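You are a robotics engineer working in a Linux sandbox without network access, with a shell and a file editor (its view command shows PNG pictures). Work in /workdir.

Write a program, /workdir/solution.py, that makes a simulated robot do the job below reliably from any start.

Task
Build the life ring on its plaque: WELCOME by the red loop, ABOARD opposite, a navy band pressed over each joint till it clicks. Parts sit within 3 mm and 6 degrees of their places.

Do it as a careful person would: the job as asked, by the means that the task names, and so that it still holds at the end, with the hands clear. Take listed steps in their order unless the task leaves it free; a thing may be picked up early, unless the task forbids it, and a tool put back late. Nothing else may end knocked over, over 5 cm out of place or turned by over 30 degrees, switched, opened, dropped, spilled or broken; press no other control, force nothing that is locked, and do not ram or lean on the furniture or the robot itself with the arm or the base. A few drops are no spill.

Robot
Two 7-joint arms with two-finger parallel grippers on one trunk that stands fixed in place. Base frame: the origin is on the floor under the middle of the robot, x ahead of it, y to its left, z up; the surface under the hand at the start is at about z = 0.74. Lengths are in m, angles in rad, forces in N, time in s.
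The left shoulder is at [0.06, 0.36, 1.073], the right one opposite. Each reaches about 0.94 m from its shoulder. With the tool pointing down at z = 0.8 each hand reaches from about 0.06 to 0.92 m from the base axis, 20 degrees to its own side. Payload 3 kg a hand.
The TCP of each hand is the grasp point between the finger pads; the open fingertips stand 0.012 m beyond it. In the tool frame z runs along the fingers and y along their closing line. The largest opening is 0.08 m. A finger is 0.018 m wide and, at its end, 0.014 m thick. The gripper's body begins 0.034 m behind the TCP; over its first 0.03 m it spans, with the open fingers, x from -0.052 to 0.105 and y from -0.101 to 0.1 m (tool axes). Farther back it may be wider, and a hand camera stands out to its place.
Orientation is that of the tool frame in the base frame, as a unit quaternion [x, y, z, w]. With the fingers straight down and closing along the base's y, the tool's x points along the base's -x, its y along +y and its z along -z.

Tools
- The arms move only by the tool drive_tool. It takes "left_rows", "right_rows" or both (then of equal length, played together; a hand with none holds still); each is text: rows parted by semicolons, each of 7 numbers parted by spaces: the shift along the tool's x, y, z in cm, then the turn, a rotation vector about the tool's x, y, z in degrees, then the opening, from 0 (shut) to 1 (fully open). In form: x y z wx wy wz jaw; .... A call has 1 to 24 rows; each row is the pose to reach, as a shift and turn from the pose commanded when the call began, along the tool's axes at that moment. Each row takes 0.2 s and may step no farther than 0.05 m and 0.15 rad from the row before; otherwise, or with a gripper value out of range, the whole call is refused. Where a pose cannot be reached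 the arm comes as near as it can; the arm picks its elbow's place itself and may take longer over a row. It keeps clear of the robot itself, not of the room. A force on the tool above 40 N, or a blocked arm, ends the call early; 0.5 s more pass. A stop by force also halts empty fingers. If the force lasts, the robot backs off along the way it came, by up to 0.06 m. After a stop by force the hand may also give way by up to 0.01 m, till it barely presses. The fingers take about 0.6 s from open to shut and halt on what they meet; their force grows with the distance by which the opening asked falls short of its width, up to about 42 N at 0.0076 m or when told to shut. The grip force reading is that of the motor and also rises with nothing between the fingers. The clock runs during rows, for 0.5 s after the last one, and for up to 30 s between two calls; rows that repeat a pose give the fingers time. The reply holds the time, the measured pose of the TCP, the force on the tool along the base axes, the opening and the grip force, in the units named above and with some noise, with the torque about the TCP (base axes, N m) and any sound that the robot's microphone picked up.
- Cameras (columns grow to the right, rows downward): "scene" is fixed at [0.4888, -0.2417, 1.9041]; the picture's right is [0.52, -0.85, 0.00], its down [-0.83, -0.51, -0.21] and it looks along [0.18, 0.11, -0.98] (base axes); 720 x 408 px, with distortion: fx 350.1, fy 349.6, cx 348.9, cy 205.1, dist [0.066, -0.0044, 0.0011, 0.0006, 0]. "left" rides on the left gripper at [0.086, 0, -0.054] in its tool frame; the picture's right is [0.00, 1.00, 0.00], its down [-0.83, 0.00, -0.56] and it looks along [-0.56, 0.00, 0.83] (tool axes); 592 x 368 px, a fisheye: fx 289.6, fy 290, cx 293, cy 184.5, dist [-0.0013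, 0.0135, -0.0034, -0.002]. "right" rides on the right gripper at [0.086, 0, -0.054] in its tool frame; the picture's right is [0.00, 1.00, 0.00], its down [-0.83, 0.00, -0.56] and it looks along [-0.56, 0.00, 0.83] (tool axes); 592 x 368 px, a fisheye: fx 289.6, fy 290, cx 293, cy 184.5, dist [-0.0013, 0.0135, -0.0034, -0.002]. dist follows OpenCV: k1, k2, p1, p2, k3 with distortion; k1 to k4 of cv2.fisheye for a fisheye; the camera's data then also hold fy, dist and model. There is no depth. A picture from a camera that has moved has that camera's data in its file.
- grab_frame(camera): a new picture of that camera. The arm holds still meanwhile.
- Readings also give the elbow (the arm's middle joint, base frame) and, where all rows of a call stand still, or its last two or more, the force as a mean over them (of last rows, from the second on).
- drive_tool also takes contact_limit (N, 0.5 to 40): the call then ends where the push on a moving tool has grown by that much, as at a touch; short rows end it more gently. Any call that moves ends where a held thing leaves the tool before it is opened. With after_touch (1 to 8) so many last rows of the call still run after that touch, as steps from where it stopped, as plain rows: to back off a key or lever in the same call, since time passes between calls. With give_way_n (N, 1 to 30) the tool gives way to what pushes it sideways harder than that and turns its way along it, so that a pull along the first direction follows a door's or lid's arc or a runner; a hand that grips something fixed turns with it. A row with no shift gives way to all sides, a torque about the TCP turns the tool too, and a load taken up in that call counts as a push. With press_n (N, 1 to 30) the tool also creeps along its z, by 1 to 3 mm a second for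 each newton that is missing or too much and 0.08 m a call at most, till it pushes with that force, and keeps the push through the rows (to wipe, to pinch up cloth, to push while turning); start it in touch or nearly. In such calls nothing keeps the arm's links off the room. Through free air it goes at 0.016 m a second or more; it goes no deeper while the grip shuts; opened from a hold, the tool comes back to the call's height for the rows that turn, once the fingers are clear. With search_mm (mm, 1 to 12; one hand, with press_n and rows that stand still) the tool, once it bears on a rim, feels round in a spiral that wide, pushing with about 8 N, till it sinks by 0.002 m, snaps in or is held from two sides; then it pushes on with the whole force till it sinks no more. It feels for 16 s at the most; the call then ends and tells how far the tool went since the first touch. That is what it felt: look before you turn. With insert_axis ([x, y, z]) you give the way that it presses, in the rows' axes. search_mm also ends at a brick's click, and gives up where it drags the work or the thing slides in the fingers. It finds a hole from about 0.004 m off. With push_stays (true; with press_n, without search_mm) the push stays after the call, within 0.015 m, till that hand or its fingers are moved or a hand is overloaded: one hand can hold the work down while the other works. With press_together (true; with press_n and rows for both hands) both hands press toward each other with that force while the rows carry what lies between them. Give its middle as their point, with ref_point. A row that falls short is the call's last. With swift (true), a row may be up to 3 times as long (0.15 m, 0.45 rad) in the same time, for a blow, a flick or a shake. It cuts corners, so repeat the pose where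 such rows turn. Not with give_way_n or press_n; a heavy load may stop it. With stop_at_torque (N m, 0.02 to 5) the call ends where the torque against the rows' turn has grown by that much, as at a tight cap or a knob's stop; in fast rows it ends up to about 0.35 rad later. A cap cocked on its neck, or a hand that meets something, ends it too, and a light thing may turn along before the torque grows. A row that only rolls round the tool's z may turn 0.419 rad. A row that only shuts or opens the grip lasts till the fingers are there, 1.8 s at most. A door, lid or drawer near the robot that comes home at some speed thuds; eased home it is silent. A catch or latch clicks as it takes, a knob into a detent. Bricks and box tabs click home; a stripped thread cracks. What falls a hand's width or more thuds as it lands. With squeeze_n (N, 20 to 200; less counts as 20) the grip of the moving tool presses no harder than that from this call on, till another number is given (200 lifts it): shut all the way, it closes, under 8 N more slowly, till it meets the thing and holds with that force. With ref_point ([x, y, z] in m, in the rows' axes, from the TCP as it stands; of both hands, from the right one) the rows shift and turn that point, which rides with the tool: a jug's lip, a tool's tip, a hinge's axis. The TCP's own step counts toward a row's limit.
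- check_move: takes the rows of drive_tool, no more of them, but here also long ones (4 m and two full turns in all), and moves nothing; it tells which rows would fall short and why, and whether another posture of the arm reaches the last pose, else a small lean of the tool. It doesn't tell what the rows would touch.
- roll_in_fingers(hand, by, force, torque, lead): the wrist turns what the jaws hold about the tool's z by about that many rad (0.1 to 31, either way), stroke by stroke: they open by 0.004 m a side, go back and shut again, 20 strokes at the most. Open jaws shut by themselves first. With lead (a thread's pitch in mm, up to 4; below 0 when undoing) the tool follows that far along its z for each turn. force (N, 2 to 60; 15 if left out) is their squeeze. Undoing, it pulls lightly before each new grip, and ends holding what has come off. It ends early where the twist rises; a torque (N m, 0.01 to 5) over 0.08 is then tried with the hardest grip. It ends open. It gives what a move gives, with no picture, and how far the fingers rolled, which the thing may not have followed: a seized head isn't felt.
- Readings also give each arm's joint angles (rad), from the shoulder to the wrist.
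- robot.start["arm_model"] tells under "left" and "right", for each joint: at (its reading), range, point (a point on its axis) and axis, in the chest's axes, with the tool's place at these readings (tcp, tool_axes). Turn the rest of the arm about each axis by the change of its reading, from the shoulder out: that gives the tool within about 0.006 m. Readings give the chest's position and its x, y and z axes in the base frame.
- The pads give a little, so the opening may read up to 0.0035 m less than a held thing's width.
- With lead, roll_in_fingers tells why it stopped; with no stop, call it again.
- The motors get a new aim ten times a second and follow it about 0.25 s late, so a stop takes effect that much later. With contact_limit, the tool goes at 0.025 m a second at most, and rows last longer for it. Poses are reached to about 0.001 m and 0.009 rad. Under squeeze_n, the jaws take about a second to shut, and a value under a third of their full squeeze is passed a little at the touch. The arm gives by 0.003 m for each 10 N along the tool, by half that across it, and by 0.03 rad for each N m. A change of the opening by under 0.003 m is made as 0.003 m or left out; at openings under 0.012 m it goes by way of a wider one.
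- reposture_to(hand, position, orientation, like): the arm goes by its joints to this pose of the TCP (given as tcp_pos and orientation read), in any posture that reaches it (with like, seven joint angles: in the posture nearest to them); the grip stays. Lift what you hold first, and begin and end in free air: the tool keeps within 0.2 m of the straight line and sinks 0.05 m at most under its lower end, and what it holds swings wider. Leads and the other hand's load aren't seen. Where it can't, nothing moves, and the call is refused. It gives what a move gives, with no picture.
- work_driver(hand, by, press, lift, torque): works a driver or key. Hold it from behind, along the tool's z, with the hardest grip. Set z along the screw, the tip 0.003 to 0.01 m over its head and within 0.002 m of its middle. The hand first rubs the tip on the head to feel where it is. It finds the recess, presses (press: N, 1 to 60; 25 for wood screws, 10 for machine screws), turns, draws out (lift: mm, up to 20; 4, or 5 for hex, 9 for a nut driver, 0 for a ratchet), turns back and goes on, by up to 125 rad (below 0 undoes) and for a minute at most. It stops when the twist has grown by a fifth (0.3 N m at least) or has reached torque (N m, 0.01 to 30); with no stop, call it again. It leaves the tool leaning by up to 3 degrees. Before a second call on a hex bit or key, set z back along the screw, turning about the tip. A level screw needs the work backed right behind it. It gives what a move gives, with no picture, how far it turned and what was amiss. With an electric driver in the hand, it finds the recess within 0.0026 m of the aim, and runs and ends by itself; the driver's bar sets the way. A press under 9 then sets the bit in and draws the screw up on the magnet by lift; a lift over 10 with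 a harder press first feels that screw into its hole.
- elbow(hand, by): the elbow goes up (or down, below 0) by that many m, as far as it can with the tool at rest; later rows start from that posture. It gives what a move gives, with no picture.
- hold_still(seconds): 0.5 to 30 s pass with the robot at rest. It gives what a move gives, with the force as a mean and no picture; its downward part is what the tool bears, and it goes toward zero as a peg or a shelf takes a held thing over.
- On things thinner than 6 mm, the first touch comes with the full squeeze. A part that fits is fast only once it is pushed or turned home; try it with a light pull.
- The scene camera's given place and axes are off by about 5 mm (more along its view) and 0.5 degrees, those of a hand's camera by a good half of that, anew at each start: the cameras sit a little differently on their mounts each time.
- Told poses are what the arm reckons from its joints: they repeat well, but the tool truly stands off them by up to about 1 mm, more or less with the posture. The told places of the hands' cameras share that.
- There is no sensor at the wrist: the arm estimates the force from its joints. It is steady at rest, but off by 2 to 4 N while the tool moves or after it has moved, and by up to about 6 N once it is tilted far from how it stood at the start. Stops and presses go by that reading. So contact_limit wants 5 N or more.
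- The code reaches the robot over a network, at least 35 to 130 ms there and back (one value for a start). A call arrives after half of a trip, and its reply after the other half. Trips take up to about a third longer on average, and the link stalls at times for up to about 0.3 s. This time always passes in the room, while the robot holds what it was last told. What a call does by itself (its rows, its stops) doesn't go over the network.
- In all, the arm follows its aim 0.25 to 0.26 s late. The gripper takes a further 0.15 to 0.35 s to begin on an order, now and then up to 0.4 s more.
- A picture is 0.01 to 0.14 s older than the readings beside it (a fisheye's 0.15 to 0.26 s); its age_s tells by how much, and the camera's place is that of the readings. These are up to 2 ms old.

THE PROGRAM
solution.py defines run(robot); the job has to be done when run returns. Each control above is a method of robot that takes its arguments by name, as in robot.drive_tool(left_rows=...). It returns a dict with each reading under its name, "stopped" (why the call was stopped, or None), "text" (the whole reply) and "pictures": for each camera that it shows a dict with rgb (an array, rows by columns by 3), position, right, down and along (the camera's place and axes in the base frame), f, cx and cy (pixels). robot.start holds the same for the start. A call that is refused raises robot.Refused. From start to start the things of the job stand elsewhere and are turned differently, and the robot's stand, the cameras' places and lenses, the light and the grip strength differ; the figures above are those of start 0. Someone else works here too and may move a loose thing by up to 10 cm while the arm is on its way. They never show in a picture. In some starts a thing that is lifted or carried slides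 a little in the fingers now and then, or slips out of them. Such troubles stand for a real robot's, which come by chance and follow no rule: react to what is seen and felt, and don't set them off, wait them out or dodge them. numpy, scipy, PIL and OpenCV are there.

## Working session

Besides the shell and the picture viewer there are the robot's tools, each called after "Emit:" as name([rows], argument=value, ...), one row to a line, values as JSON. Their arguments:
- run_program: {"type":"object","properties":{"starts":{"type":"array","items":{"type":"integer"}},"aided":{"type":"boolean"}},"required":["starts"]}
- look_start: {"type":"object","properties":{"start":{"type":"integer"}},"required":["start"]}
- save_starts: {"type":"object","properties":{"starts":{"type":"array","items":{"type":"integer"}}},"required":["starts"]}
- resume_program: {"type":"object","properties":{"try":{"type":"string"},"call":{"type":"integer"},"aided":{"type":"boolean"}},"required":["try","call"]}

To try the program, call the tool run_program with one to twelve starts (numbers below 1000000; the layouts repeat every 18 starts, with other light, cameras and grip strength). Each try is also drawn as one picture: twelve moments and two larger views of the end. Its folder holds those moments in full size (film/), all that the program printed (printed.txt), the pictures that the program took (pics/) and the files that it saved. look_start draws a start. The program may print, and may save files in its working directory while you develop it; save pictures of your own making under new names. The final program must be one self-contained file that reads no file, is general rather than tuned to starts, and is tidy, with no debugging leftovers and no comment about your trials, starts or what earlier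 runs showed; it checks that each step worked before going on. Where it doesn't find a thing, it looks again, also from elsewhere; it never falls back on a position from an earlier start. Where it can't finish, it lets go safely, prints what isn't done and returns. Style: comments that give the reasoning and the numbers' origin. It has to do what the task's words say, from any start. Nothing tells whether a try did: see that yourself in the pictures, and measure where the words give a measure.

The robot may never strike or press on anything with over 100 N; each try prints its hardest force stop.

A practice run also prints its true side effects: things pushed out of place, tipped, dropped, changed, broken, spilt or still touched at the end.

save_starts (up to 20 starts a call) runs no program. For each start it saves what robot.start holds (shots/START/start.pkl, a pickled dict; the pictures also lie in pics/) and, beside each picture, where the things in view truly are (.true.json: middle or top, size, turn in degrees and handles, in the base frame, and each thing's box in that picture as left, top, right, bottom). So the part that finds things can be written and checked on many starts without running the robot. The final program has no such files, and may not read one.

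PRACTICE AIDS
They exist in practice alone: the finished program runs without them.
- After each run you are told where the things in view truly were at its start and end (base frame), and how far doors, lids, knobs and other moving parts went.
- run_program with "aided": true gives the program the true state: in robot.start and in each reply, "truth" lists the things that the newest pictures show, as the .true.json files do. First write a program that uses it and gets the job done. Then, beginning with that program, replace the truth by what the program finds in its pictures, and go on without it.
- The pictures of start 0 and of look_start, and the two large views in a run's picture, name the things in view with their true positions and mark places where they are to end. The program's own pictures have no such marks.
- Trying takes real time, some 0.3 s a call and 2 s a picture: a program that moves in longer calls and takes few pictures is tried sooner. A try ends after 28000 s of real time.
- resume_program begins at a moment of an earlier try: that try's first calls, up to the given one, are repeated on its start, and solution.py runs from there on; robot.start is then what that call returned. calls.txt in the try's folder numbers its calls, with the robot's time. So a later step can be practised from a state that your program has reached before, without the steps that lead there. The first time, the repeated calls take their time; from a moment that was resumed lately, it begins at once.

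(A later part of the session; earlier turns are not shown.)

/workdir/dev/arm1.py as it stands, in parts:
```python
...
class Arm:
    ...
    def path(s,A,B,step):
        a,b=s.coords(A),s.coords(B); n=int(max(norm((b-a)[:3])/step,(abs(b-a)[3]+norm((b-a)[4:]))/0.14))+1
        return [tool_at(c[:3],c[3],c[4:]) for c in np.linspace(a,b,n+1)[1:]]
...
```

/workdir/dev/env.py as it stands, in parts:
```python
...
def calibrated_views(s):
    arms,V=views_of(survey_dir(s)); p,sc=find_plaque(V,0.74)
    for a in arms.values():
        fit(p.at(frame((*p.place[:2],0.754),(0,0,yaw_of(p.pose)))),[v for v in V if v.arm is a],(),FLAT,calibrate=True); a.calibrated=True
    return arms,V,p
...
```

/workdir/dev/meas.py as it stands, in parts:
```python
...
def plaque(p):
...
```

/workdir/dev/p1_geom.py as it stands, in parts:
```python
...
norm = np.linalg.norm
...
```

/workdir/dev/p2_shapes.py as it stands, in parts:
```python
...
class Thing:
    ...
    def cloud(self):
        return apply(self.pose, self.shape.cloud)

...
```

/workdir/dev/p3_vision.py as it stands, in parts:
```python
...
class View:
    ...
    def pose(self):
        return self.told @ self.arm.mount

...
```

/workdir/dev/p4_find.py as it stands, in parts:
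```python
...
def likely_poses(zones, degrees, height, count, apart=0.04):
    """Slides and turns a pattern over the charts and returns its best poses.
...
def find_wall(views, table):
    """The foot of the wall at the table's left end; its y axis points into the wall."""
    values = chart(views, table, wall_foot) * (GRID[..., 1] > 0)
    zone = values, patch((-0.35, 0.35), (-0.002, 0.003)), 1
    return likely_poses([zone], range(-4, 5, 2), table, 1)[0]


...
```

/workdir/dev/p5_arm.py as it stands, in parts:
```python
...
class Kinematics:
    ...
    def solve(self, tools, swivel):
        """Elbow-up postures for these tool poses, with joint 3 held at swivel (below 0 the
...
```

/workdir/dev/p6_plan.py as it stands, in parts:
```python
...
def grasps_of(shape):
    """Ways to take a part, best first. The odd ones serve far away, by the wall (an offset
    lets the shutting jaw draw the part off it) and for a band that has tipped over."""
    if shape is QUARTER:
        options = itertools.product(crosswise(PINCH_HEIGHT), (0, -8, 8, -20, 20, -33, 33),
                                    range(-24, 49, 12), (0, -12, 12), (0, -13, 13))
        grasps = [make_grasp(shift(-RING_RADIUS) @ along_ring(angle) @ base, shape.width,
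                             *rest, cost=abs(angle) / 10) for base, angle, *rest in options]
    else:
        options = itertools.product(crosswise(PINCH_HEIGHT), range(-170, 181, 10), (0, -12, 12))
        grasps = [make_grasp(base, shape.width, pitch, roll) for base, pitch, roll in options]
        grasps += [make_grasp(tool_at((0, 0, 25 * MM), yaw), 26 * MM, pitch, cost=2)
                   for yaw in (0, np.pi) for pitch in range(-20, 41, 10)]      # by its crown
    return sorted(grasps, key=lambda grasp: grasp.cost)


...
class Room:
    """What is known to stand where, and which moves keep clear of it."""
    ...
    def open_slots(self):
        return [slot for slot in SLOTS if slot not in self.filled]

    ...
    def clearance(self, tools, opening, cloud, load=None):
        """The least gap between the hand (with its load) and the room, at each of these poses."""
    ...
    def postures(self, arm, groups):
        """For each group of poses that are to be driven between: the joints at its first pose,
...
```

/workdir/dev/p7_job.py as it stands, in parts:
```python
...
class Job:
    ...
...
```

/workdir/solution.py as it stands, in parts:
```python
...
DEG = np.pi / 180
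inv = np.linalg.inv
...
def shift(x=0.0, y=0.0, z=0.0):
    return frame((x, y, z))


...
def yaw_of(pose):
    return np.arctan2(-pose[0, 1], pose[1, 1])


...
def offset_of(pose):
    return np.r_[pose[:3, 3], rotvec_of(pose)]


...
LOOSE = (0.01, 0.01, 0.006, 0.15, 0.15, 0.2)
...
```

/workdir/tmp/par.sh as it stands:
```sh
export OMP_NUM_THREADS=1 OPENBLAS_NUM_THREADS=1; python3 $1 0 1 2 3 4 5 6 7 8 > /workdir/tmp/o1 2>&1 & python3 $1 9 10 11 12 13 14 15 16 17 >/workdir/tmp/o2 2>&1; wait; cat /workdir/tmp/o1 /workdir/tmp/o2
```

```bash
        views = [view for yaw, pitch in ((1.3, 0), (0, 0.45), (-1.3, -0.25), (-2.8, 0))
                 for view in self.look_at(arm, plaque.place, yaw, pitch)]
        plaque, score = fit(plaque, views, self.room.seated, FLAT, (14, 12, 9, 6, 4, 3, 2), True)
        if score < FOUND:
            arm.mount = np.eye(4)
            raise Setback("the plaque is not where it was seen")
        arm.calibrated = True
        self.room.plaque, self.room.table = plaque, plaque.place[2] - PLAQUE_THICKNESS
        return views

    def survey(self):
        room, views = self.room, self.overlook()
        room.wall, room.leaflet = find_wall(views, room.table), find_leaflet(views, room.table)
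        room.near_corner = find_table_edges(views, room.table)
        room.boards, room.loose = find_boards(views, room.table), []
        plaque, score = find_plaque(views, room.table, room.filled)
        if score < FOUND:
            raise Setback("the plaque was not found")
        room.plaque = plaque
        for arm in self.arms:
            if not arm.calibrated:
                views += self.calibrate(arm)
        area = room.on_table(GRID, -0.03)
        for shape, find in ((QUARTER, find_quarters), (BAND, find_bands)):
            wanted = [slot.name for slot in room.open_slots if slot.shape is shape]
            found = find(views, room.table, area, room.seated) if wanted else []
            for part, score in sorted(found, key=lambda result: -result[1]):
                if score > FOUND and all(gap(part.pose, other.pose)[0] > 0.028
                                         for other in room.parts() if other.shape is shape):
                    part.name = read_quarter(part, views) if shape is QUARTER else part.name
                    if part.name in wanted:
                        wanted.remove(part.name)
                        room.loose.append(part)

    def sight(self, thing, views, doubt, hiding=()):
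        """Measures a thing anew near where it was."""
        others = [*self.room.parts(but=thing), *hiding]
        measured, score = refit(thing, views, others, doubt)
        if score < FOUND:
            raise Setback(f"the {thing.name} is not where it was seen")
        thing.pose = measured.pose

    @staticmethod
    def sight_load(arm, view, doubt=HELD):
        """Measures how the part sits in the fingers, and returns it in the base frame."""
        if arm.width < 0.02:
            name, arm.load = arm.load.name, None
            raise Setback(f"the {name} is not in the fingers")
        held, score = refit(arm.load.at(arm.pose @ arm.load.pose), [view], (), doubt)
        if score < FOUND:
            raise Setback(f"the {held.name} has shifted in the fingers")
        arm.load = held.at(inv(arm.pose) @ held.pose)
        return held

    # ---- handling ----

    def take_hold(self, arm, thing, grasp):
        """Measures the thing from above and again from close by, then shuts the jaws on it."""
        room = self.room
        self.make_way_for(arm)
        _, joints = next(room.workable(arm, thing.pose, [grasp], room.cloud()), (None, None))
        self.travel(arm, thing.pose @ grasp.pose @ shift(z=-HOVER), joints)
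        arm.set_jaw(grasp.opening)
        for back in (0.035, 0):
            self.sight(thing, [arm.look()], FLAT if thing is room.plaque else LOOSE)
            tool = thing.pose @ grasp.pose
            if room.clearance([tool], grasp.opening, room.cloud()) <= 0:
                return False
            if not self.feel_to(arm, tool @ shift(z=-back)):
                raise Setback(f"the fingers met something on the way to the {thing.name}")
        arm.set_jaw(0)
        if arm.width < 0.02:
            raise Setback(f"the fingers missed the {thing.name}")
        return True

    def lift(self, arm, part, grasp):
        self.room.loose.remove(part)
        arm.load = part.at(inv(grasp.shut))
        face = self.room.plaque.place[2]
        arm.rise(max(face + CARRY - part.cloud[:, 2].min(), 0.03))
        self.sight_load(arm, arm.look(), HELD if grasp.true else LOOSE)

    @staticmethod
    def let_go(arm):
        arm.set_jaw(min(arm.width + 0.016, FULL_OPENING))
        arm.load = None
        arm.slide(arm.pose @ shift(z=-HOVER))

    def set_down(self, arm, slots=()):
        tool, joints, part = self.room.resting_place(arm, slots)
        self.travel(arm, shift(z=CARRY) @ tool, joints)
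        arm.slide(tool, contact_limit=TOUCH)
        self.let_go(arm)
        self.room.loose.append(part)

    def slide_plaque(self, step):
        plaque = self.room.plaque
        arm, grasp = self.room.plaque_hold(step)
        if not self.take_hold(arm, plaque, grasp):
            raise Setback("there is no room for the fingers on the plaque")
        before = arm.pose
        arm.slide(shift(*step) @ before, speed=0.04)
        plaque.pose = shift(*(arm.pose - before)[:2, 3]) @ plaque.pose
        self.drawn += (arm.pose - before)[:2, 3]
        self.let_go(arm)
        self.sight(plaque, [arm.look()], FLAT)

    def lower_into(self, arm, slot, number):
        """Brings the held part down to its seat. Part and plaque are measured in the same
        pictures, so that the errors of camera and arm cancel; the pegs allow 0.8 mm."""
        def hand_over_seat(height):
            return self.room.seats(slot)[number] @ shift(z=height) @ inv(arm.load.pose)

        def correct():
            view = arm.look()
            self.sight(self.room.plaque, [view], FLAT, [self.sight_load(arm, view)])

        self.travel(arm, hand_over_seat(CARRY))
        arm.wait()
        correct()
        arm.slide(hand_over_seat(0.034))        # lined up while still over its neighbours
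        for _ in range(3):
            arm.slide(hand_over_seat(PEG_HEIGHT + 5 * MM), contact_limit=TOUCH)
            correct()
            arm.slide(hand_over_seat(PEG_HEIGHT + 2 * MM), contact_limit=TOUCH)
            arm.slide(hand_over_seat(0), contact_limit=TOUCH)
            if arm.pose[2, 3] - hand_over_seat(0)[2, 3] < PEG_HEIGHT / 3:
                return
        raise Setback(f"the {slot.name} does not go down into its place")

    @staticmethod
    def press(arm, force):
        """Pushes straight down and eases off again; tells whether something clicked."""
        start = arm.pose
        arm.drive([start] * 10, press_n=force, insert_axis=(-start[2, :3]).tolist())
        arm.slide(shift(z=arm.force[2] * 0.5 * MM) @ arm.pose)
        return any("snap" in sound or "click" in sound for sound in arm.sounds)

    def check_seat(self, slot, views):
        """The part in this slot as it is seen, if it is seen out of tolerance."""
        seat = self.room.seats(slot)[0]
        others = [part for part in self.room.parts() if gap(part.pose, seat)[0] > 0.01]
        part, score = refit(Thing(slot.name, slot.shape, seat), views, others, SEATED)
        return score > 0.45 and np.all(np.less(gap(part.pose, seat), TOLERANCE))

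    def fit_part(self, arm, slot, number):
        arm.sounds.clear()
        self.lower_into(arm, slot, number)
        clicked = self.press(arm, CLICK_FORCE)
        self.let_go(arm)
        self.room.filled.append(slot)
        views = [arm.look()]
        self.sight(self.room.plaque, views, FLAT)
        if not self.check_seat(slot, views):
            print("NOT SEATED")

    def next_part(self):
        """Takes a part that is due and fits it; or, where no one grasp serves for both,
        sets it down in front of the robot for the next round."""
        room = self.room
        name = room.open_slots[0].name
        slots = [slot for slot in room.open_slots if slot.name == name]
        pairs = sorted(itertools.product(self.arms, [p for p in room.loose if p.name == name]),
                       key=lambda pair: norm(pair[1].place - pair[0].model.shoulder))
        if not pairs:
            raise Setback(f"no loose {name} was found")
        plans = itertools.chain(
            ((arm, part, room.direct_grasp(arm, part, slots)) for arm, part in pairs),
            ((arm, part, room.fetching_grasp(arm, part)) for arm, part in pairs))
        arm, part, grasp = next((plan for plan in plans if plan[2]), (None,) * 3)
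        if not grasp:
            raise Setback(f"the {name} lies where no hand can take it")
        if not self.take_hold(arm, part, grasp):
            return
        self.lift(arm, part, grasp)
        seat = grasp.true and room.seat_for(arm, slots, grasp)
        if seat:
            self.fit_part(arm, *seat[:2])
        else:
            self.set_down(arm, slots)

    def build(self):
        room = self.room
        self.survey()
        for _ in range(4 * len(SLOTS)):
            if not room.open_slots:
                break
            step = room.plaque_step()
            if norm(step) > 0.025:
                self.slide_plaque(step)
            self.next_part()
        else:
            raise Setback("the parts keep going round without being fitted")
        if norm(self.drawn) > 0.02:
            self.slide_plaque(-self.drawn)

    def free_hands(self):
        for arm in self.arms:
            if arm.load and arm.width > 0.02:
                arm.rise(max(self.room.table + 0.09 - arm.pose[2, 3], 0))
                self.set_down(arm)
            arm.load = None
            if arm.pose[2, 3] < self.room.table + 0.09:
                self.let_go(arm)
            if arm.jaw < FULL_OPENING - 3 * MM:
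                arm.set_jaw(FULL_OPENING)


def run(robot):
    job = Job(robot)
    for _ in range(4):
        try:
            job.free_hands()
            job.build()
            break
        except Setback as setback:
            print(f"Looking again: {setback}.")
    job.free_hands()
    for arm in job.arms:
        job.park(arm)
    print("open:", job.room.open_slots)
EOF
python3 - <<'EOF'
import re
def sub(f,a,b):
    s=open(f).read(); assert a in s,(f,a); open(f,'w').write(s.replace(a,b))
sub('dev/p1_geom.py',"import functools","import collections\nimport functools")
sub('dev/p2_shapes.py',"0.42, 0.265, 25 * DEG","0.42, 0.297, 25 * DEG      # an A3 sheet on a stand")
sub('dev/p5_arm.py',"FULL_OPENING = 0.08\n","FULL_OPENING = 0.08\nEASY_REACH = 0.76       # from the shoulder, fingers down on the table; 0.79 m at full stretch\n")
sub('dev/p3_vision.py',"MOUNT = (0.003,)","HELD = (0.003, 0.005, 0.005, 0.1, 0.004, 0.05)      # the pads leave a part no room to roll\nSEATED = (0.003, 0.003, 0.003, 0.03, 0.03, 0.03)\nMOUNT = (0.003,)")
s=open('dev/p3_vision.py').read()
s+='''def best_of(fits):
    return max(fits, key=lambda result: result[1])


def refit(thing, views, others, doubt):
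    """Fits a thing whose pose was known; if that leaves edges unmatched, searches wider."""
    best = fit(thing, views, others, doubt, (6, 4, 3, 2))
    for reaches in ((14, 10, 7, 4, 3, 2), (32, 24, 18, 12, 8, 5, 3, 2)):
        if best[1] < 0.9:
            wider = fit(thing, views, others, doubt, reaches)
            best = wider if wider[1] > best[1] + 0.03 else best
    return best


'''
open('dev/p3_vision.py','w').write(s)
sub('dev/p4_find.py','''def best_of(fits):
    return max(fits, key=lambda result: result[1])


''','')
sub('dev/p4_find.py',"def find_plaque(views, table, others=()):","def find_plaque(views, table, filled=()):")
sub('dev/p4_find.py','''    fits = [fit(Thing("plaque", PLAQUE, pose), nearest_views(views, pose[:3, 3], 1), others, FLAT)
            for pose in likely_poses(zones, range(0, 360, 5), face, 3)]
''','''    fits = []
    for pose in likely_poses(zones, range(0, 360, 5), face, 3):
        seated = [Thing(slot.name, slot.shape, pose @ along_ring(slot.degrees)) for slot in filled]
        fits += [fit(Thing("plaque", PLAQUE, pose), [view], seated, FLAT)
                 for view in nearest_views(views, pose[:3, 3], 2)]
''')
f='''def along_ring(degrees):
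    return turn(z=degrees * DEG) @ shift(RING_RADIUS)


'''
sub('dev/p6_plan.py',f,''); sub('dev/p2_shapes.py','def arc(centre',f+'def arc(centre')
# other arm is only an obstacle on routes
sub('dev/p6_plan.py','''        """Whether the arm's links keep off the wall, the leaflet and the other arm."""
        tools, balls = arm.model.bodies(joints)
''','''        """Whether the arm's links keep off the wall and the leaflet in these postures."""
        _, balls = arm.model.bodies(joints)
''')
sub('dev/p6_plan.py','''        clear &= norm(outside, axis=2) > 0.08 - slack
        other, = (other for other in self.arms if other is not arm)
        theirs = np.r_[other.model.bodies(other.joints)[1][0], other.pose[None, :3, 3]]
        mine = np.concatenate([balls, tools[:, None, :3, 3]], axis=1)
        return clear.all(axis=1) & (cKDTree(theirs).query(mine)[0].min(axis=1) > 0.16 - slack)
''','''        return np.all(clear & (norm(outside, axis=2) > 0.08 - slack), axis=1)
''')
EOF
cat >> dev/env.py <<'EOF'
def sub(f,a,b):
    s=open(f).read(); assert a in s,(f,a); open(f,'w').write(s.replace(a,b))
def gdesc(g):
    T=g.pose; return 'c%.1f'%g.cost
EOF
cat > dev/ed.py <<'EOF'
import glob
def sub(f,a,b):
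    f=glob.glob('/workdir/dev/'+f+'*.py')[0]; s=open(f).read(); assert s.count(a)==1,(f,s.count(a),a); open(f,'w').write(s.replace(a,b))
def between(f,a,b,new):
    f=glob.glob('/workdir/dev/'+f+'*.py')[0]; s=open(f).read(); i=s.index(a); j=s.index(b,i) if b else len(s); open(f,'w').write(s[:i]+new+s[j:])
EOF
cat > tmp/t7.py <<'EOF'
# dry run of planner on surveyed layouts
exec(open('/workdir/dev/env.py').read())
cv2.setNumThreads(1)
def put(arm,T,q):
    rd=arm.readings; rd[arm.side+'_tcp_pos']=T[:3,3]; rd[arm.side+'_orientation']=Rotation.from_matrix(T[:3,:3]).as_quat(); rd[arm.side+'_joint angles']=q
    o=[a for a in job.arms if a is not arm][0]
    P=lambda a:np.r_[a.model.bodies(a.joints)[1][0],a.pose[None,:3,3]]
    job.mind=min(job.mind,cKDTree(P(o)).query(P(arm))[0].min())
    return True
def slide(arm,T,**k):
    q,ok=arm.model.solve([T],arm.joints[2])
    if not ok[0]: out.append('!reach')
    return put(arm,T,q[0])
def set_jaw(arm,o): arm.jaw=o; arm.readings[arm.side+'_width']=o or 0.048
def swing_to(arm,T,q): job.n+=1; return put(arm,T,q)
Arm.swing_to=swing_to; Arm.slide=slide; Arm.set_jaw=set_jaw; Arm.wait=Arm.look=lambda *a:None
Job.sight=Job.sight_load=Job.press=Job.check_seat=lambda *a:True
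_th=Job.take_hold
def th(self,arm,t,g):
    out.append('%s:%s(%.1f)'%(arm.side[0],t.name[:2] if t.name!='plaque' else 'PLQ%s'%np.round(self.drawn*100),g.cost)); return _th(self,arm,t,g)
Job.take_hold=th
for s in map(int,sys.argv[1:]):
    arms,V,p=calibrated_views(s); job=Job.__new__(Job); job.arms=list(arms.values()); job.room=Room(job.arms); job.drawn=np.zeros(2); job.overlook=lambda:V; job.n=0; job.mind=9
    out=[]; t0=time.time()
    try: job.build()
    except Setback as e: out.append('SETBACK %s; loose %s'%(e,[t.name[:2] for t in job.room.loose]))
    print(s,np.round(job.room.near_corner,2),' '.join(out),'swings',job.n,'armgap %.2f'%job.mind,'%.0fs'%(time.time()-t0),flush=True)
EOF
sh tmp/par.sh tmp/t7.py
```

```text
0 [ 0.37 -0.6 ] r:PLQ[0. 0.](0.0) !reach !reach l:WE(0.8) !reach l:AB(0.8) r:pl(0.0) r:pl(0.8) l:ba(0.0) r:ba(0.0) l:ba(0.7) r:ba(4.0) r:ba(0.0) r:PLQ[-12.   2.](0.0) swings 28 armgap 0.26 13s
1 [ 0.37 -0.6 ] r:PLQ[0. 0.](0.0) l:WE(2.4) l:WE(0.0) l:AB(2.0) l:AB(0.0) r:pl(0.0) r:pl(3.2) r:pl(0.0) l:ba(0.0) r:ba(0.0) l:ba(0.0) SETBACK the band lies where no hand can take it; loose ['ba'] swings 27 armgap 0.26 14s
2 [ 0.31 -0.5 ] l:WE(0.0) l:AB(0.0) SETBACK the plain quarter lies where no hand can take it; loose ['pl', 'pl', 'ba', 'ba', 'ba', 'ba'] swings 5 armgap 0.37 14s
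3 [ 0.37 -0.6 ] r:PLQ[0. 0.](0.0) l:WE(2.4) l:WE(0.0) l:AB(0.0) r:pl(0.0) r:pl(0.0) l:ba(0.0) r:ba(0.0) l:ba(1.1) r:ba(2.0) r:ba(0.0) r:PLQ[-6.  2.](0.0) swings 31 armgap 0.26 12s
4 [ 0.37 -0.6 ] r:PLQ[0. 0.](0.0) l:WE(0.8) l:AB(0.0) r:pl(0.0) r:pl(3.6) r:pl(0.0) l:ba(0.0) r:ba(0.0) r:ba(0.0) l:ba(4.2) l:ba(0.0) r:PLQ[-12.   2.](0.0) swings 29 armgap 0.26 13s
5 [ 0.31 -0.5 ] l:PLQ[0. 0.](0.0) l:WE(0.0) l:AB(0.0) r:pl(0.0) r:pl(0.0) l:ba(0.0) l:ba(2.0) l:ba(0.0) r:ba(2.0) r:ba(0.0) r:ba(3.1) r:ba(0.0) l:PLQ[-4. -2.](0.0) swings 30 armgap 0.21 12s
6 [ 0.32 -0.55] l:PLQ[0. 0.](0.0) l:WE(2.0) l:WE(0.0) l:AB(0.0) r:pl(0.0) r:pl(1.6) r:ba(0.0) l:ba(0.0) l:ba(2.0) l:ba(0.0) SETBACK no loose band was found; loose [] swings 24 armgap 0.25 13s
7 [ 0.32 -0.55] l:PLQ[0. 0.](0.0) l:WE(0.0) l:AB(0.0) !reach r:pl(0.0) r:pl(0.0) l:ba(0.0) l:ba(0.0) r:ba(0.7) r:ba(2.0) r:ba(0.0) l:PLQ[-6.  0.](0.0) swings 25 armgap 0.25 11s
8 [ 0.31 -0.5 ] l:WE(0.0) l:AB(0.0) r:pl(0.0) r:pl(0.0) l:ba(0.0) r:ba(0.0) l:ba(0.0) r:ba(0.0) swings 23 armgap 0.19 11s
9 [ 0.37 -0.55] l:PLQ[0. 0.](0.0) l:WE(0.0) l:AB(0.0) r:pl(0.0) r:pl(0.0) r:ba(0.0) l:ba(0.0) r:ba(4.0) r:ba(0.0) l:ba(4.2) l:ba(0.0) l:PLQ[-14.   0.](0.0) swings 27 armgap 0.24 14s
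10 [ 0.31 -0.6 ] r:PLQ[0. 0.](0.0) l:WE(0.0) l:AB(0.0) r:pl(0.0) r:pl(0.0) l:ba(0.0) r:ba(0.0) l:ba(2.0) l:ba(0.0) r:ba(2.7) r:ba(0.0) r:PLQ[-8.  0.](0.0) swings 30 armgap 0.27 11s
11 [ 0.32 -0.5 ] l:PLQ[0. 0.](0.0) l:WE(0.8) l:AB(0.0) SETBACK the plain quarter lies where no hand can take it; loose ['pl', 'pl', 'ba', 'ba', 'ba', 'ba'] swings 8 armgap 0.31 14s
12 [ 0.32 -0.5 ] l:PLQ[0. 0.](0.0) l:WE(0.0) l:AB(0.0) r:pl(0.0) r:pl(0.0) l:ba(0.0) r:ba(0.0) l:ba(0.0) r:ba(0.7) l:PLQ[-8.  0.](0.0) swings 25 armgap 0.21 11s
13 [ 0.37 -0.5 ] l:PLQ[0. 0.](0.0) SETBACK the WELCOME quarter lies where no hand can take it; loose ['AB', 'WE', 'pl', 'pl', 'ba', 'ba', 'ba', 'ba'] swings 2 armgap 0.34 12s
14 [ 0.31 -0.6 ] r:PLQ[0. 0.](0.0) l:WE(0.0) SETBACK the ABOARD quarter lies where no hand can take it; loose ['AB', 'pl', 'pl', 'ba', 'ba', 'ba', 'ba'] swings 5 armgap 0.33 14s
15 [ 0.36 -0.5 ] l:PLQ[0. 0.](0.0) l:WE(1.6) l:AB(0.0) !reach SETBACK the plain quarter lies where no hand can take it; loose ['pl', 'pl', 'ba', 'ba', 'ba', 'ba'] swings 6 armgap 0.32 14s
16 [ 0.32 -0.6 ] r:PLQ[0. 0.](0.0) !reach l:WE(2.0) l:WE(0.0) l:AB(0.0) r:pl(0.0) r:pl(0.0) r:ba(0.0) l:ba(0.0) r:ba(0.0) l:ba(2.0) l:ba(0.0) r:PLQ[-6.  4.](0.0) swings 29 armgap 0.25 13s
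17 [ 0.36 -0.6 ] r:PLQ[0. 0.](0.0) l:WE(1.6) l:AB(0.0) r:pl(0.0) r:pl(2.0) r:pl(0.0) r:ba(2.0) r:ba(0.0) l:ba(3.1) l:ba(0.0) r:ba(3.3) r:ba(0.0) SETBACK no loose band was found; loose [] swings 28 armgap 0.25 16s
```

```bash
cd /workdir
sed -e '/^for s in map/,$d' tmp/t7.py > tmp/dry.py; cat > tmp/t8.py <<'EOF'
exec(open('/workdir/tmp/dry.py').read())
for s in map(int,sys.argv[1:]):
    arms,V,p=calibrated_views(s); job=Job.__new__(Job); job.arms=list(arms.values()); R=job.room=Room(job.arms); job.drawn=np.zeros(2); job.overlook=lambda:V; job.n=0; job.mind=9
    out=[]
    try: job.build()
    except Setback as e: print(s,e,R.table,R.wall[:2,3],R.leaflet[:2,3])
    for t in R.loose:
        if t.name!=R.open_slots[0].name: continue
        a=min(job.arms,key=lambda a:norm(a.model.shoulder-t.place))
        G=[g for g in grasps_of(t.shape) if (t.pose@g.pose)[2,2]<-.57]; T=np.array([t.pose@g.pose for g in G]); c=R.cloud()
        cl=np.array([R.clearance([x],g.opening,c)[0] for x,g in zip(T,G)]); ik=np.any([a.model.solve(T,sw)[1] for sw in (-.1,-.35,-.6,.15)],0); po=np.isfinite(R.postures(a,T[:,None])[:,0])
        print('  ',t.name,np.round(t.place,3),len(G),'clear',(cl>MARGIN).sum(),'max %.4f'%cl.max(),'ik',ik.sum(),'post',po.sum(),'clear&ik',((cl>MARGIN)&ik).sum(),'all',((cl>MARGIN)&po).sum(), 'best cl with post',cl[po].max() if po.any() else None)
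EOF
python3 tmp/t8.py 1 2 11 13 14 15
```

```text
1 the band lies where no hand can take it 0.74 [0.725 0.525] [ 0.9675 -0.0775]
   band [ 0.8   -0.216  0.753] 66 clear 0 max 0.0010 ik 41 post 41 clear&ik 0 all 0 best cl with post 0.0010262429092992124
2 the plain quarter lies where no hand can take it 0.74 [0.65  0.625] [0.815  0.0675]
   plain quarter [ 0.55  -0.347  0.743] 882 clear 0 max 0.0011 ik 838 post 838 clear&ik 0 all 0 best cl with post 0.0010932572051649547
   plain quarter [ 0.702 -0.34   0.742] 882 clear 0 max 0.0000 ik 875 post 875 clear&ik 0 all 0 best cl with post 0.0
11 the plain quarter lies where no hand can take it 0.74 [0.67   0.6275] [0.8825 0.1625]
   plain quarter [ 0.672 -0.34   0.744] 882 clear 0 max 0.0013 ik 764 post 764 clear&ik 0 all 0 best cl with post 0.0012880521137144778
   plain quarter [ 0.829 -0.337  0.743] 882 clear 0 max 0.0000 ik 615 post 615 clear&ik 0 all 0 best cl with post 0.0
13 the WELCOME quarter lies where no hand can take it 0.74 [0.725  0.6275] [0.965 0.17 ]
   WELCOME quarter [0.893 0.557 0.746] 882 clear 32 max 0.0045 ik 61 post 11 clear&ik 0 all 0 best cl with post -9.625229054943674e-05
14 the ABOARD quarter lies where no hand can take it 0.74 [0.65   0.5225] [ 0.865 -0.04 ]
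   ABOARD quarter [0.612 0.468 0.745] 882 clear 0 max 0.0003 ik 795 post 349 clear&ik 0 all 0 best cl with post 0.00025265906752004394
15 the plain quarter lies where no hand can take it 0.74 [0.725  0.6275] [0.955  0.1625]
   plain quarter [ 0.761 -0.323  0.745] 882 clear 0 max 0.0009 ik 826 post 826 clear&ik 0 all 0 best cl with post 0.0009187778258986749
   plain quarter [ 0.909 -0.335  0.744] 882 clear 14 max 0.0038 ik 207 post 207 clear&ik 0 all 0 best cl with post 0.0001295665310531817
```

```bash
cd /workdir && cat > dev/build.sh <<'EOF'
cd /workdir; cat dev/p[0-9]_*.py > solution.py; [ "$1" = final ] || cat dev/rec.py >> solution.py; python3 -m py_compile solution.py; wc -l solution.py
EOF
cat >> dev/rec.py <<'EOF'
def _trace():
    import time
    P=lambda T:'%s %s'%(np.round(T[:3,3]*1000,1).tolist(),np.round(np.r_[np.arcsin(T[2,:2]),yaw_of(T)]/DEG,1).tolist())
    global refit
    rf=refit
    def refit(thing,views,others,doubt):
        t,s=rf(thing,views,others,doubt); d=offset_of(inv(thing.pose)@t.pose)*np.repeat([1000,1/DEG],3)
        print('    refit %s%s %.2f d=%s'%(thing.name[:7],'(held)' if doubt is HELD else '(seat)' if doubt is SEATED else '',s,np.round(d,1).tolist()), P(t.pose) if doubt is LOOSE else ''); return t,s
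    def wrapm(name,after=None):
        f=getattr(Job,name)
        def g(self,*a,**k):
            r=self.arms[0].robot
            if not after: print('[%d %.0fs] %s'%(r.n,r.clock,name),*[getattr(x,'side',None) or getattr(x,'name',None) or (np.round(x,3) if isinstance(x,np.ndarray) else 'cost %.1f'%x.cost if isinstance(x,Grasp) else '') for x in a],*[x.degrees for x in a if isinstance(x,Slot)])
            out=f(self,*a,**k)
            if after: print('[%d %.0fs] %s ->'%(r.n,r.clock,name),after(self,out,*a))
            return out
        setattr(Job,name,g)
    for n in ('take_hold','set_down','slide_plaque','fit_part'): wrapm(n)
    wrapm('calibrate',lambda s,o,a:'%s n%d mount %s plaque %s'%(a.side,len(o),np.round(offset_of(a.mount)*1000,1).tolist(),P(s.room.plaque.pose)))
    wrapm('survey',lambda s,o:'; '.join(t.name[:2]+P(t.pose) for t in s.room.loose))
_trace()
EOF
python3 - <<'EOF'
import sys; sys.path.insert(0,'dev'); from ed import *
sub('p4',"    return likely_poses([zone], range(-4, 5, 2), table, 1)[0]\n","    # The colour changes at the table's edge, which stands 17 mm off the wall; 10 are counted on.\n    return likely_poses([zone], range(-4, 5, 2), table, 1)[0] @ shift(y=0.01)\n")
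sub('p6',"range(-24, 49, 12), (0, -12, 12), (0, -13, 13))","range(-24, 49, 12), range(-20, 21, 10), (0, -13, 13))")
EOF
python3 tmp/t8.py 13 14; sh dev/build.sh
```

```text
13 the WELCOME quarter lies where no hand can take it 0.74 [0.725  0.6375] [0.965 0.17 ]
   WELCOME quarter [0.893 0.557 0.746] 1470 clear 70 max 0.0061 ik 186 post 94 clear&ik 0 all 0 best cl with post 0.0
14 the ABOARD quarter lies where no hand can take it 0.74 [0.65   0.5325] [ 0.865 -0.04 ]
   ABOARD quarter [0.612 0.468 0.745] 1470 clear 0 max 0.0018 ik 1317 post 675 clear&ik 0 all 0 best cl with post 0.001774213026670357
1463 solution.py
```

Emit:
run_program(starts=[8], aided=true)

```text
start 8: the program ran to its end; ended at 362 s after 236 calls; force stops 0; side effects: none; picture: runs/008_start8/film.png
truly, at the start (base frame, m): round plaque middle [0.598, 0.056, 0.753], turned -88.0 degrees; welcome ring quarter middle [0.674, 0.53, 0.763], turned 100.0 degrees; aboard ring quarter middle [0.528, 0.512, 0.763], turned 94.0 degrees; plain ring quarter middle [0.655, -0.418, 0.763], turned 96.0 degrees; plain ring quarter middle [0.535, -0.409, 0.763], turned -69.0 degrees; navy band middle [0.7, 0.376, 0.765], turned -62.0 degrees; navy band middle [0.543, 0.273, 0.765], turned -47.0 degrees; navy band middle [0.737, -0.148, 0.761], turned -48.0 degrees; navy band middle [0.517, -0.172, 0.765], turned -138.0 degrees; life ring parts board middle [0.607, 0.421, 0.744], turned -76.0 degrees; life ring parts board middle [0.613, -0.283, 0.744], turned -88.0 degrees; leaflet middle [0.901, 0.127, 0.873], turned -92.0 degrees
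truly, at the end (base frame, m): round plaque middle [0.598, 0.056, 0.753], turned -88.0 degrees; welcome ring quarter middle [0.658, 0.058, 0.768], turned -88.0 degrees; aboard ring quarter middle [0.503, 0.053, 0.768], turned 92.0 degrees; plain ring quarter middle [0.578, 0.134, 0.768], turned 1.0 degrees; plain ring quarter middle [0.582, -0.023, 0.768], turned -178.0 degrees; navy band middle [0.64, 0.119, 0.77], turned 1.0 degrees; navy band middle [0.517, 0.116, 0.77], turned -89.0 degrees; navy band middle [0.643, -0.004, 0.77], turned 91.0 degrees; navy band middle [0.52, -0.008, 0.77], turned 2.0 degrees; life ring parts board middle [0.613, -0.283, 0.744], turned -88.0 degrees; life ring parts board middle [0.607, 0.421, 0.744], turned -76.0 degrees; shredded paper tuft middle [0.328, -0.716, 0.983], turned -60.0 degrees; left small pail handle middle [0.347, -0.758, 0.929], turned to -0.0 degrees (shut 0.0, open 266.0)
truly, parts that move: left small pail handle turns from 0 (shut) to 266 (open) degrees: -0 at the start, -0 to -0 on the way, -0 at the end
63 249s] take_hold right band cost 0.0
    refit band 0.93 d=[-2.5, 1.1, -2.9, 4.9, 1.0, -0.1] [515.8, -173.3, 748.6] [-0.2, 4.7, 87.6]
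    refit band 0.93 d=[0.1, -0.1, 0.2, -0.1, 0.1, -0.2] [515.9, -173.2, 748.8] [-0.3, 4.6, 87.4]
    refit band(held) 1.00 d=[-0.3, -0.9, 0.2, -4.6, -0.0, -0.4] 
[173 265s] fit_part right band  225
    refit band(held) 0.91 d=[0.8, 0.9, -0.2, -0.1, -0.1, -0.1] 
    refit plaque 0.99 d=[1.1, -0.1, -1.5, -0.0, -0.0, 0.4] 
    refit band(held) 0.72 d=[0.0, 0.6, 0.8, 0.2, -0.0, 0.2] 
    refit plaque 1.00 d=[0.1, -0.3, 0.4, -0.0, 0.0, 0.0] 
  [181 276s drive_tool] stopped in row 3 (right hand): the force on the tool changed by as much as was asked; the commanded  
  [182 279s drive_tool]  {'heard': 'snap'}
    refit plaque 0.99 d=[0.3, 0.3, -0.4, -0.0, 0.0, 0.0] 
    refit band(seat) 0.61 d=[1.5, 8.8, 13.2, -0.4, -0.6, -0.7] 
NOT SEATED
[186 284s] take_hold left band cost 0.0
    refit band 0.95 d=[-0.2, 0.2, 1.9, 0.4, -0.4, -0.2] [699.4, 374.9, 750.2] [0.2, 0.5, -17.7]
    refit band 0.97 d=[0.1, 0.2, -0.3, 0.0, 0.4, -0.1] [699.5, 375.0, 749.9] [-0.2, 0.5, -17.8]
    refit band(held) 0.98 d=[0.1, -0.6, 0.0, -0.5, -0.0, -0.4] 
[196 301s] fit_part left band  45
    refit band(held) 1.00 d=[-0.9, 1.3, 0.2, 0.1, 0.0, 0.1] 
    refit plaque 0.96 d=[-1.7, 0.5, 1.5, 0.0, -0.0, -0.3] 
    refit band(held) 0.89 d=[-0.0, 0.0, -0.1, -0.0, 0.0, 0.1] 
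    refit plaque 0.95 d=[-0.0, -0.2, -0.3, 0.0, 0.0, -0.1] 
  [204 311s drive_tool] stopped in row 3 (left hand): the force on the tool changed by as much as was asked; the commanded p 
  [205 314s drive_tool]  {'heard': 'snap'}
    refit plaque 0.98 d=[0.1, -0.2, -0.2, 0.0, 0.0, 0.0] 
    refit band(seat) 0.78 d=[-0.3, -0.4, -1.2, 0.2, -0.6, -0.9] 
[209 319s] take_hold right band cost 0.0
    refit band 0.89 d=[0.7, 1.3, 0.1, 1.2, 0.6, 1.3] [734.7, -148.5, 744.6] [-10.7, 0.1, -2.7]
    refit band 0.86 d=[0.0, -0.2, -0.1, 0.1, 0.2, -0.1] [734.7, -148.7, 744.6] [-10.8, 0.2, -2.8]
    refit band(held) 1.00 d=[0.8, -0.5, 0.3, 0.0, -0.0, -0.0] 
[219 335s] fit_part right band  315
    refit band(held) 0.93 d=[-1.2, 1.5, -0.0, 0.1, -0.0, 0.1] 
    refit plaque 0.99 d=[1.5, -0.4, -1.1, -0.0, -0.0, 0.4] 
    refit band(held) 0.89 d=[0.3, -0.1, -0.3, -0.0, -0.0, 0.0] 
    refit plaque 0.99 d=[-0.2, 0.1, -0.2, -0.0, 0.0, 0.0] 
  [229 350s drive_tool]  {'heard': 'snap'}
    refit plaque 0.99 d=[0.2, -0.1, -0.2, -0.0, 0.0, -0.0] 
    refit band(seat) 0.91 d=[-2.0, -0.8, -0.8, -0.2, -0.2, 0.3] 
open: []
```

```bash
cd /workdir; wc -l dev/p*.py; head -75 runs/008_start8/printed.txt | cut -c1-260
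```

```text
   75 dev/p1_geom.py
  159 dev/p2_shapes.py
  190 dev/p3_vision.py
  232 dev/p4_find.py
  161 dev/p5_arm.py
  293 dev/p6_plan.py
  307 dev/p7_job.py
 1417 total
[37 52s] calibrate -> left n4 mount [1.9, -1.0, 0.7, 5.3, -1.9, -6.4] plaque [578.1, 53.6, 754.6] [-0.0, -0.0, 1.6]
[50 73s] calibrate -> right n4 mount [0.3, 2.2, 3.5, 4.9, -2.8, -0.9] plaque [580.0, 53.8, 753.5] [0.0, -0.0, 1.9]
[50 73s] survey -> pl[645.7, -420.0, 748.7] [-0.1, 0.2, -174.3]; AB[518.1, 509.9, 748.9] [0.6, -0.3, -176.3]; WE[665.0, 526.6, 749.1] [-1.1, -0.8, -170.1]; pl[543.7, -407.4, 748.5] [-0.2, -0.3, 20.9]; ba[542.3, 271.4, 749.3] [-0.2, 0.2, -2.4]; ba[699.5, 374.7,
[50 73s] take_hold left WELCOME quarter cost 0.0
    refit WELCOME 1.00 d=[0.7, 0.0, 0.7, 1.0, -1.0, -0.3] [664.2, 526.4, 749.8] [-0.1, 0.2, -170.4]
    refit WELCOME 0.96 d=[0.1, -0.1, 0.0, 0.1, -0.1, 0.0] [664.2, 526.5, 749.8] [-0.1, 0.3, -170.4]
    refit WELCOME(held) 0.91 d=[1.6, -0.8, 0.8, -0.5, -0.1, -0.6] 
[60 98s] fit_part left WELCOME quarter  0
    refit WELCOME(held) 1.00 d=[-1.2, -0.8, 0.3, -0.3, -0.1, 0.2] 
    refit plaque 0.94 d=[-1.8, 0.0, 1.3, -0.0, -0.0, -0.4] 
    refit WELCOME(held) 0.97 d=[0.1, -0.3, -0.3, 0.1, -0.1, -0.1] 
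    refit plaque 0.94 d=[0.2, 0.1, -0.1, -0.0, 0.0, 0.0] 
  [68 110s drive_tool] stopped in row 3 (left hand): the force on the tool changed by as much as was asked; the commanded p 
    refit plaque 0.97 d=[-0.0, -0.2, -0.2, -0.0, -0.0, 0.0] 
    refit WELCOME(seat) 1.00 d=[-0.4, 0.1, 0.4, 0.3, -0.4, -0.2] 
[73 118s] take_hold left ABOARD quarter cost 0.0
    refit ABOARD  1.00 d=[0.1, -0.3, 1.0, 0.3, -0.1, -0.1] [518.0, 510.1, 749.9] [0.6, 0.0, -176.5]
    refit ABOARD  1.00 d=[0.1, 0.2, 0.2, 0.1, 0.0, 0.0] [517.9, 509.9, 750.1] [0.6, 0.1, -176.5]
    refit ABOARD (held) 0.97 d=[1.0, -0.2, 0.4, 0.2, -0.1, -0.7] 
[82 130s] fit_part left ABOARD quarter  180
    refit ABOARD (held) 1.00 d=[0.1, -0.3, -0.2, -0.5, 0.1, 0.1] 
    refit plaque 0.96 d=[0.4, 0.1, 0.6, 0.0, 0.0, 0.1] 
    refit ABOARD (held) 0.97 d=[-0.1, 0.2, 0.4, 0.0, 0.0, 0.0] 
    refit plaque 0.96 d=[-0.2, -0.0, 0.2, 0.0, 0.0, 0.1] 
    refit plaque 0.98 d=[0.1, -0.2, -0.2, 0.0, 0.0, -0.1] 
    refit ABOARD (seat) 1.00 d=[0.2, -0.0, 0.1, -0.1, -0.6, -0.2] 
[95 147s] take_hold right plain quarter cost 0.0
    refit plain q 1.00 d=[0.3, 1.0, 0.2, 0.3, 0.2, -0.0] [543.7, -406.3, 748.7] [-0.4, -0.0, 20.9]
    refit plain q 0.98 d=[-0.1, 0.3, -0.1, -0.1, -0.1, -0.0] [543.5, -406.1, 748.7] [-0.3, -0.1, 20.9]
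    refit plain q(held) 1.00 d=[0.6, -0.6, 0.6, -0.3, 0.0, 0.4] 
[105 162s] fit_part right plain quarter  270
    refit plain q(held) 0.98 d=[1.1, 0.9, -0.2, 0.2, -0.0, -0.0] 
    refit plaque 0.97 d=[1.2, -0.0, -1.3, -0.0, 0.0, 0.3] 
    refit plain q(held) 1.00 d=[-0.0, 0.5, -0.1, 0.0, 0.0, 0.1] 
    refit plaque 0.96 d=[0.5, -0.1, 0.2, -0.0, -0.0, 0.0] 
    refit plaque 0.98 d=[-0.4, 0.5, -0.2, -0.0, 0.0, 0.0] 
    refit plain q(seat) 1.00 d=[-0.6, -0.3, -0.1, -0.1, 0.3, -0.7] 
[118 184s] take_hold right plain quarter cost 0.0
    refit plain q 1.00 d=[0.5, -0.2, -0.2, -0.1, 0.2, -0.0] [645.2, -419.9, 748.5] [-0.4, 0.1, -174.3]
    refit plain q 0.98 d=[0.2, -0.0, -0.1, -0.0, 0.1, -0.0] [645.0, -419.9, 748.4] [-0.4, 0.1, -174.3]
    refit plain q(held) 1.00 d=[1.0, 0.3, -0.5, 0.4, -0.0, -0.3] 
[127 197s] fit_part right plain quarter  90
    refit plain q(held) 1.00 d=[-0.8, -1.3, 0.2, -0.2, -0.0, 0.1] 
    refit plaque 0.94 d=[0.5, 0.3, 0.4, 0.0, 0.0, -0.1] 
    refit plain q(held) 1.00 d=[0.0, -0.0, -0.2, 0.1, -0.0, 0.0] 
    refit plaque 0.96 d=[-0.1, 0.2, -0.1, 0.0, 0.0, -0.1] 
    refit plaque 0.96 d=[-0.0, -0.2, 0.1, -0.0, 0.0, 0.1] 
    refit plain q(seat) 1.00 d=[0.6, -0.4, -0.4, 0.0, 0.0, -0.0] 
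[140 216s] take_hold left band cost 0.0
    refit band 0.96 d=[-0.3, 0.2, 0.8, 0.2, -0.1, -0.1] [542.0, 271.7, 750.1] [-0.1, 0.5, -2.5]
    refit band 1.00 d=[0.2, 0.0, 0.1, 0.1, -0.5, 0.1] [542.2, 271.7, 750.2] [0.3, 0.6, -2.5]
    refit band(held) 0.98 d=[-0.5, -0.0, 0.8, -0.2, 0.1, 0.1] 
[150 233s] fit_part left band  135
    refit band(held) 0.96 d=[0.8, -0.4, -0.1, -0.1, 0.1, -0.1] 
    refit plaque 0.99 d=[-1.7, -0.4, 1.2, 0.0, -0.0, -0.3] 
    refit band(held) 0.87 d=[-0.0, -0.0, 0.3, -0.0, 0.0, 0.1] 
    refit plaque 1.00 d=[0.0, 0.0, 0.2, 0.0, -0.0, -0.0] 
  [158 241s drive_tool] stopped in row 3 (left hand): the force on the tool changed by as much as was asked; the commanded p 
  [159 244s drive_tool]  {'heard': 'snap'}
    refit plaque 1.00 d=[0.2, 0.1, -0.2, 0.0, -0.0, 0.0] 
    refit band(seat) 0.62 d=[0.1, 0.5, 1.7, 0.1, 0.2, -0.5] 
[163 249s] take_hold right band cost 0.0
    refit band 0.93 d=[-2.5, 1.1, -2.9, 4.9, 1.0, -0.1] [515.8, -173.3, 748.6] [-0.2, 4.7, 87.6]
    refit band 0.93 d=[0.1, -0.1, 0.2, -0.1, 0.1, -0.2] [515.9, -173.2, 748.8] [-0.3, 4.6, 87.4]
    refit band(held) 1.00 d=[-0.3, -0.9, 0.2, -4.6, -0.0, -0.4] 
[173 265s] fit_part right band  225
    refit band(held) 0.91 d=[0.8, 0.9, -0.2, -0.1, -0.1, -0.1] 
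    refit plaque 0.99 d=[1.1, -0.1, -1.5, -0.0, -0.0, 0.4] 
    refit band(held) 0.72 d=[0.0, 0.6, 0.8, 0.2, -0.0, 0.2] 
    refit plaque 1.00 d=[0.1, -0.3, 0.4, -0.0, 0.0, 0.0] 
  [181 276s drive_tool] stopped in row 3 (right hand): the force on the tool changed by as much as was asked; the commanded  
  [182 279s drive_tool]  {'heard': 'snap'}
    refit plaque 0.99 d=[0.3, 0.3, -0.4, -0.0, 0.0, 0.0] 
    refit band(seat) 0.61 d=[1.5, 8.8, 13.2, -0.4, -0.6, -0.7] 
NOT SEATED
```

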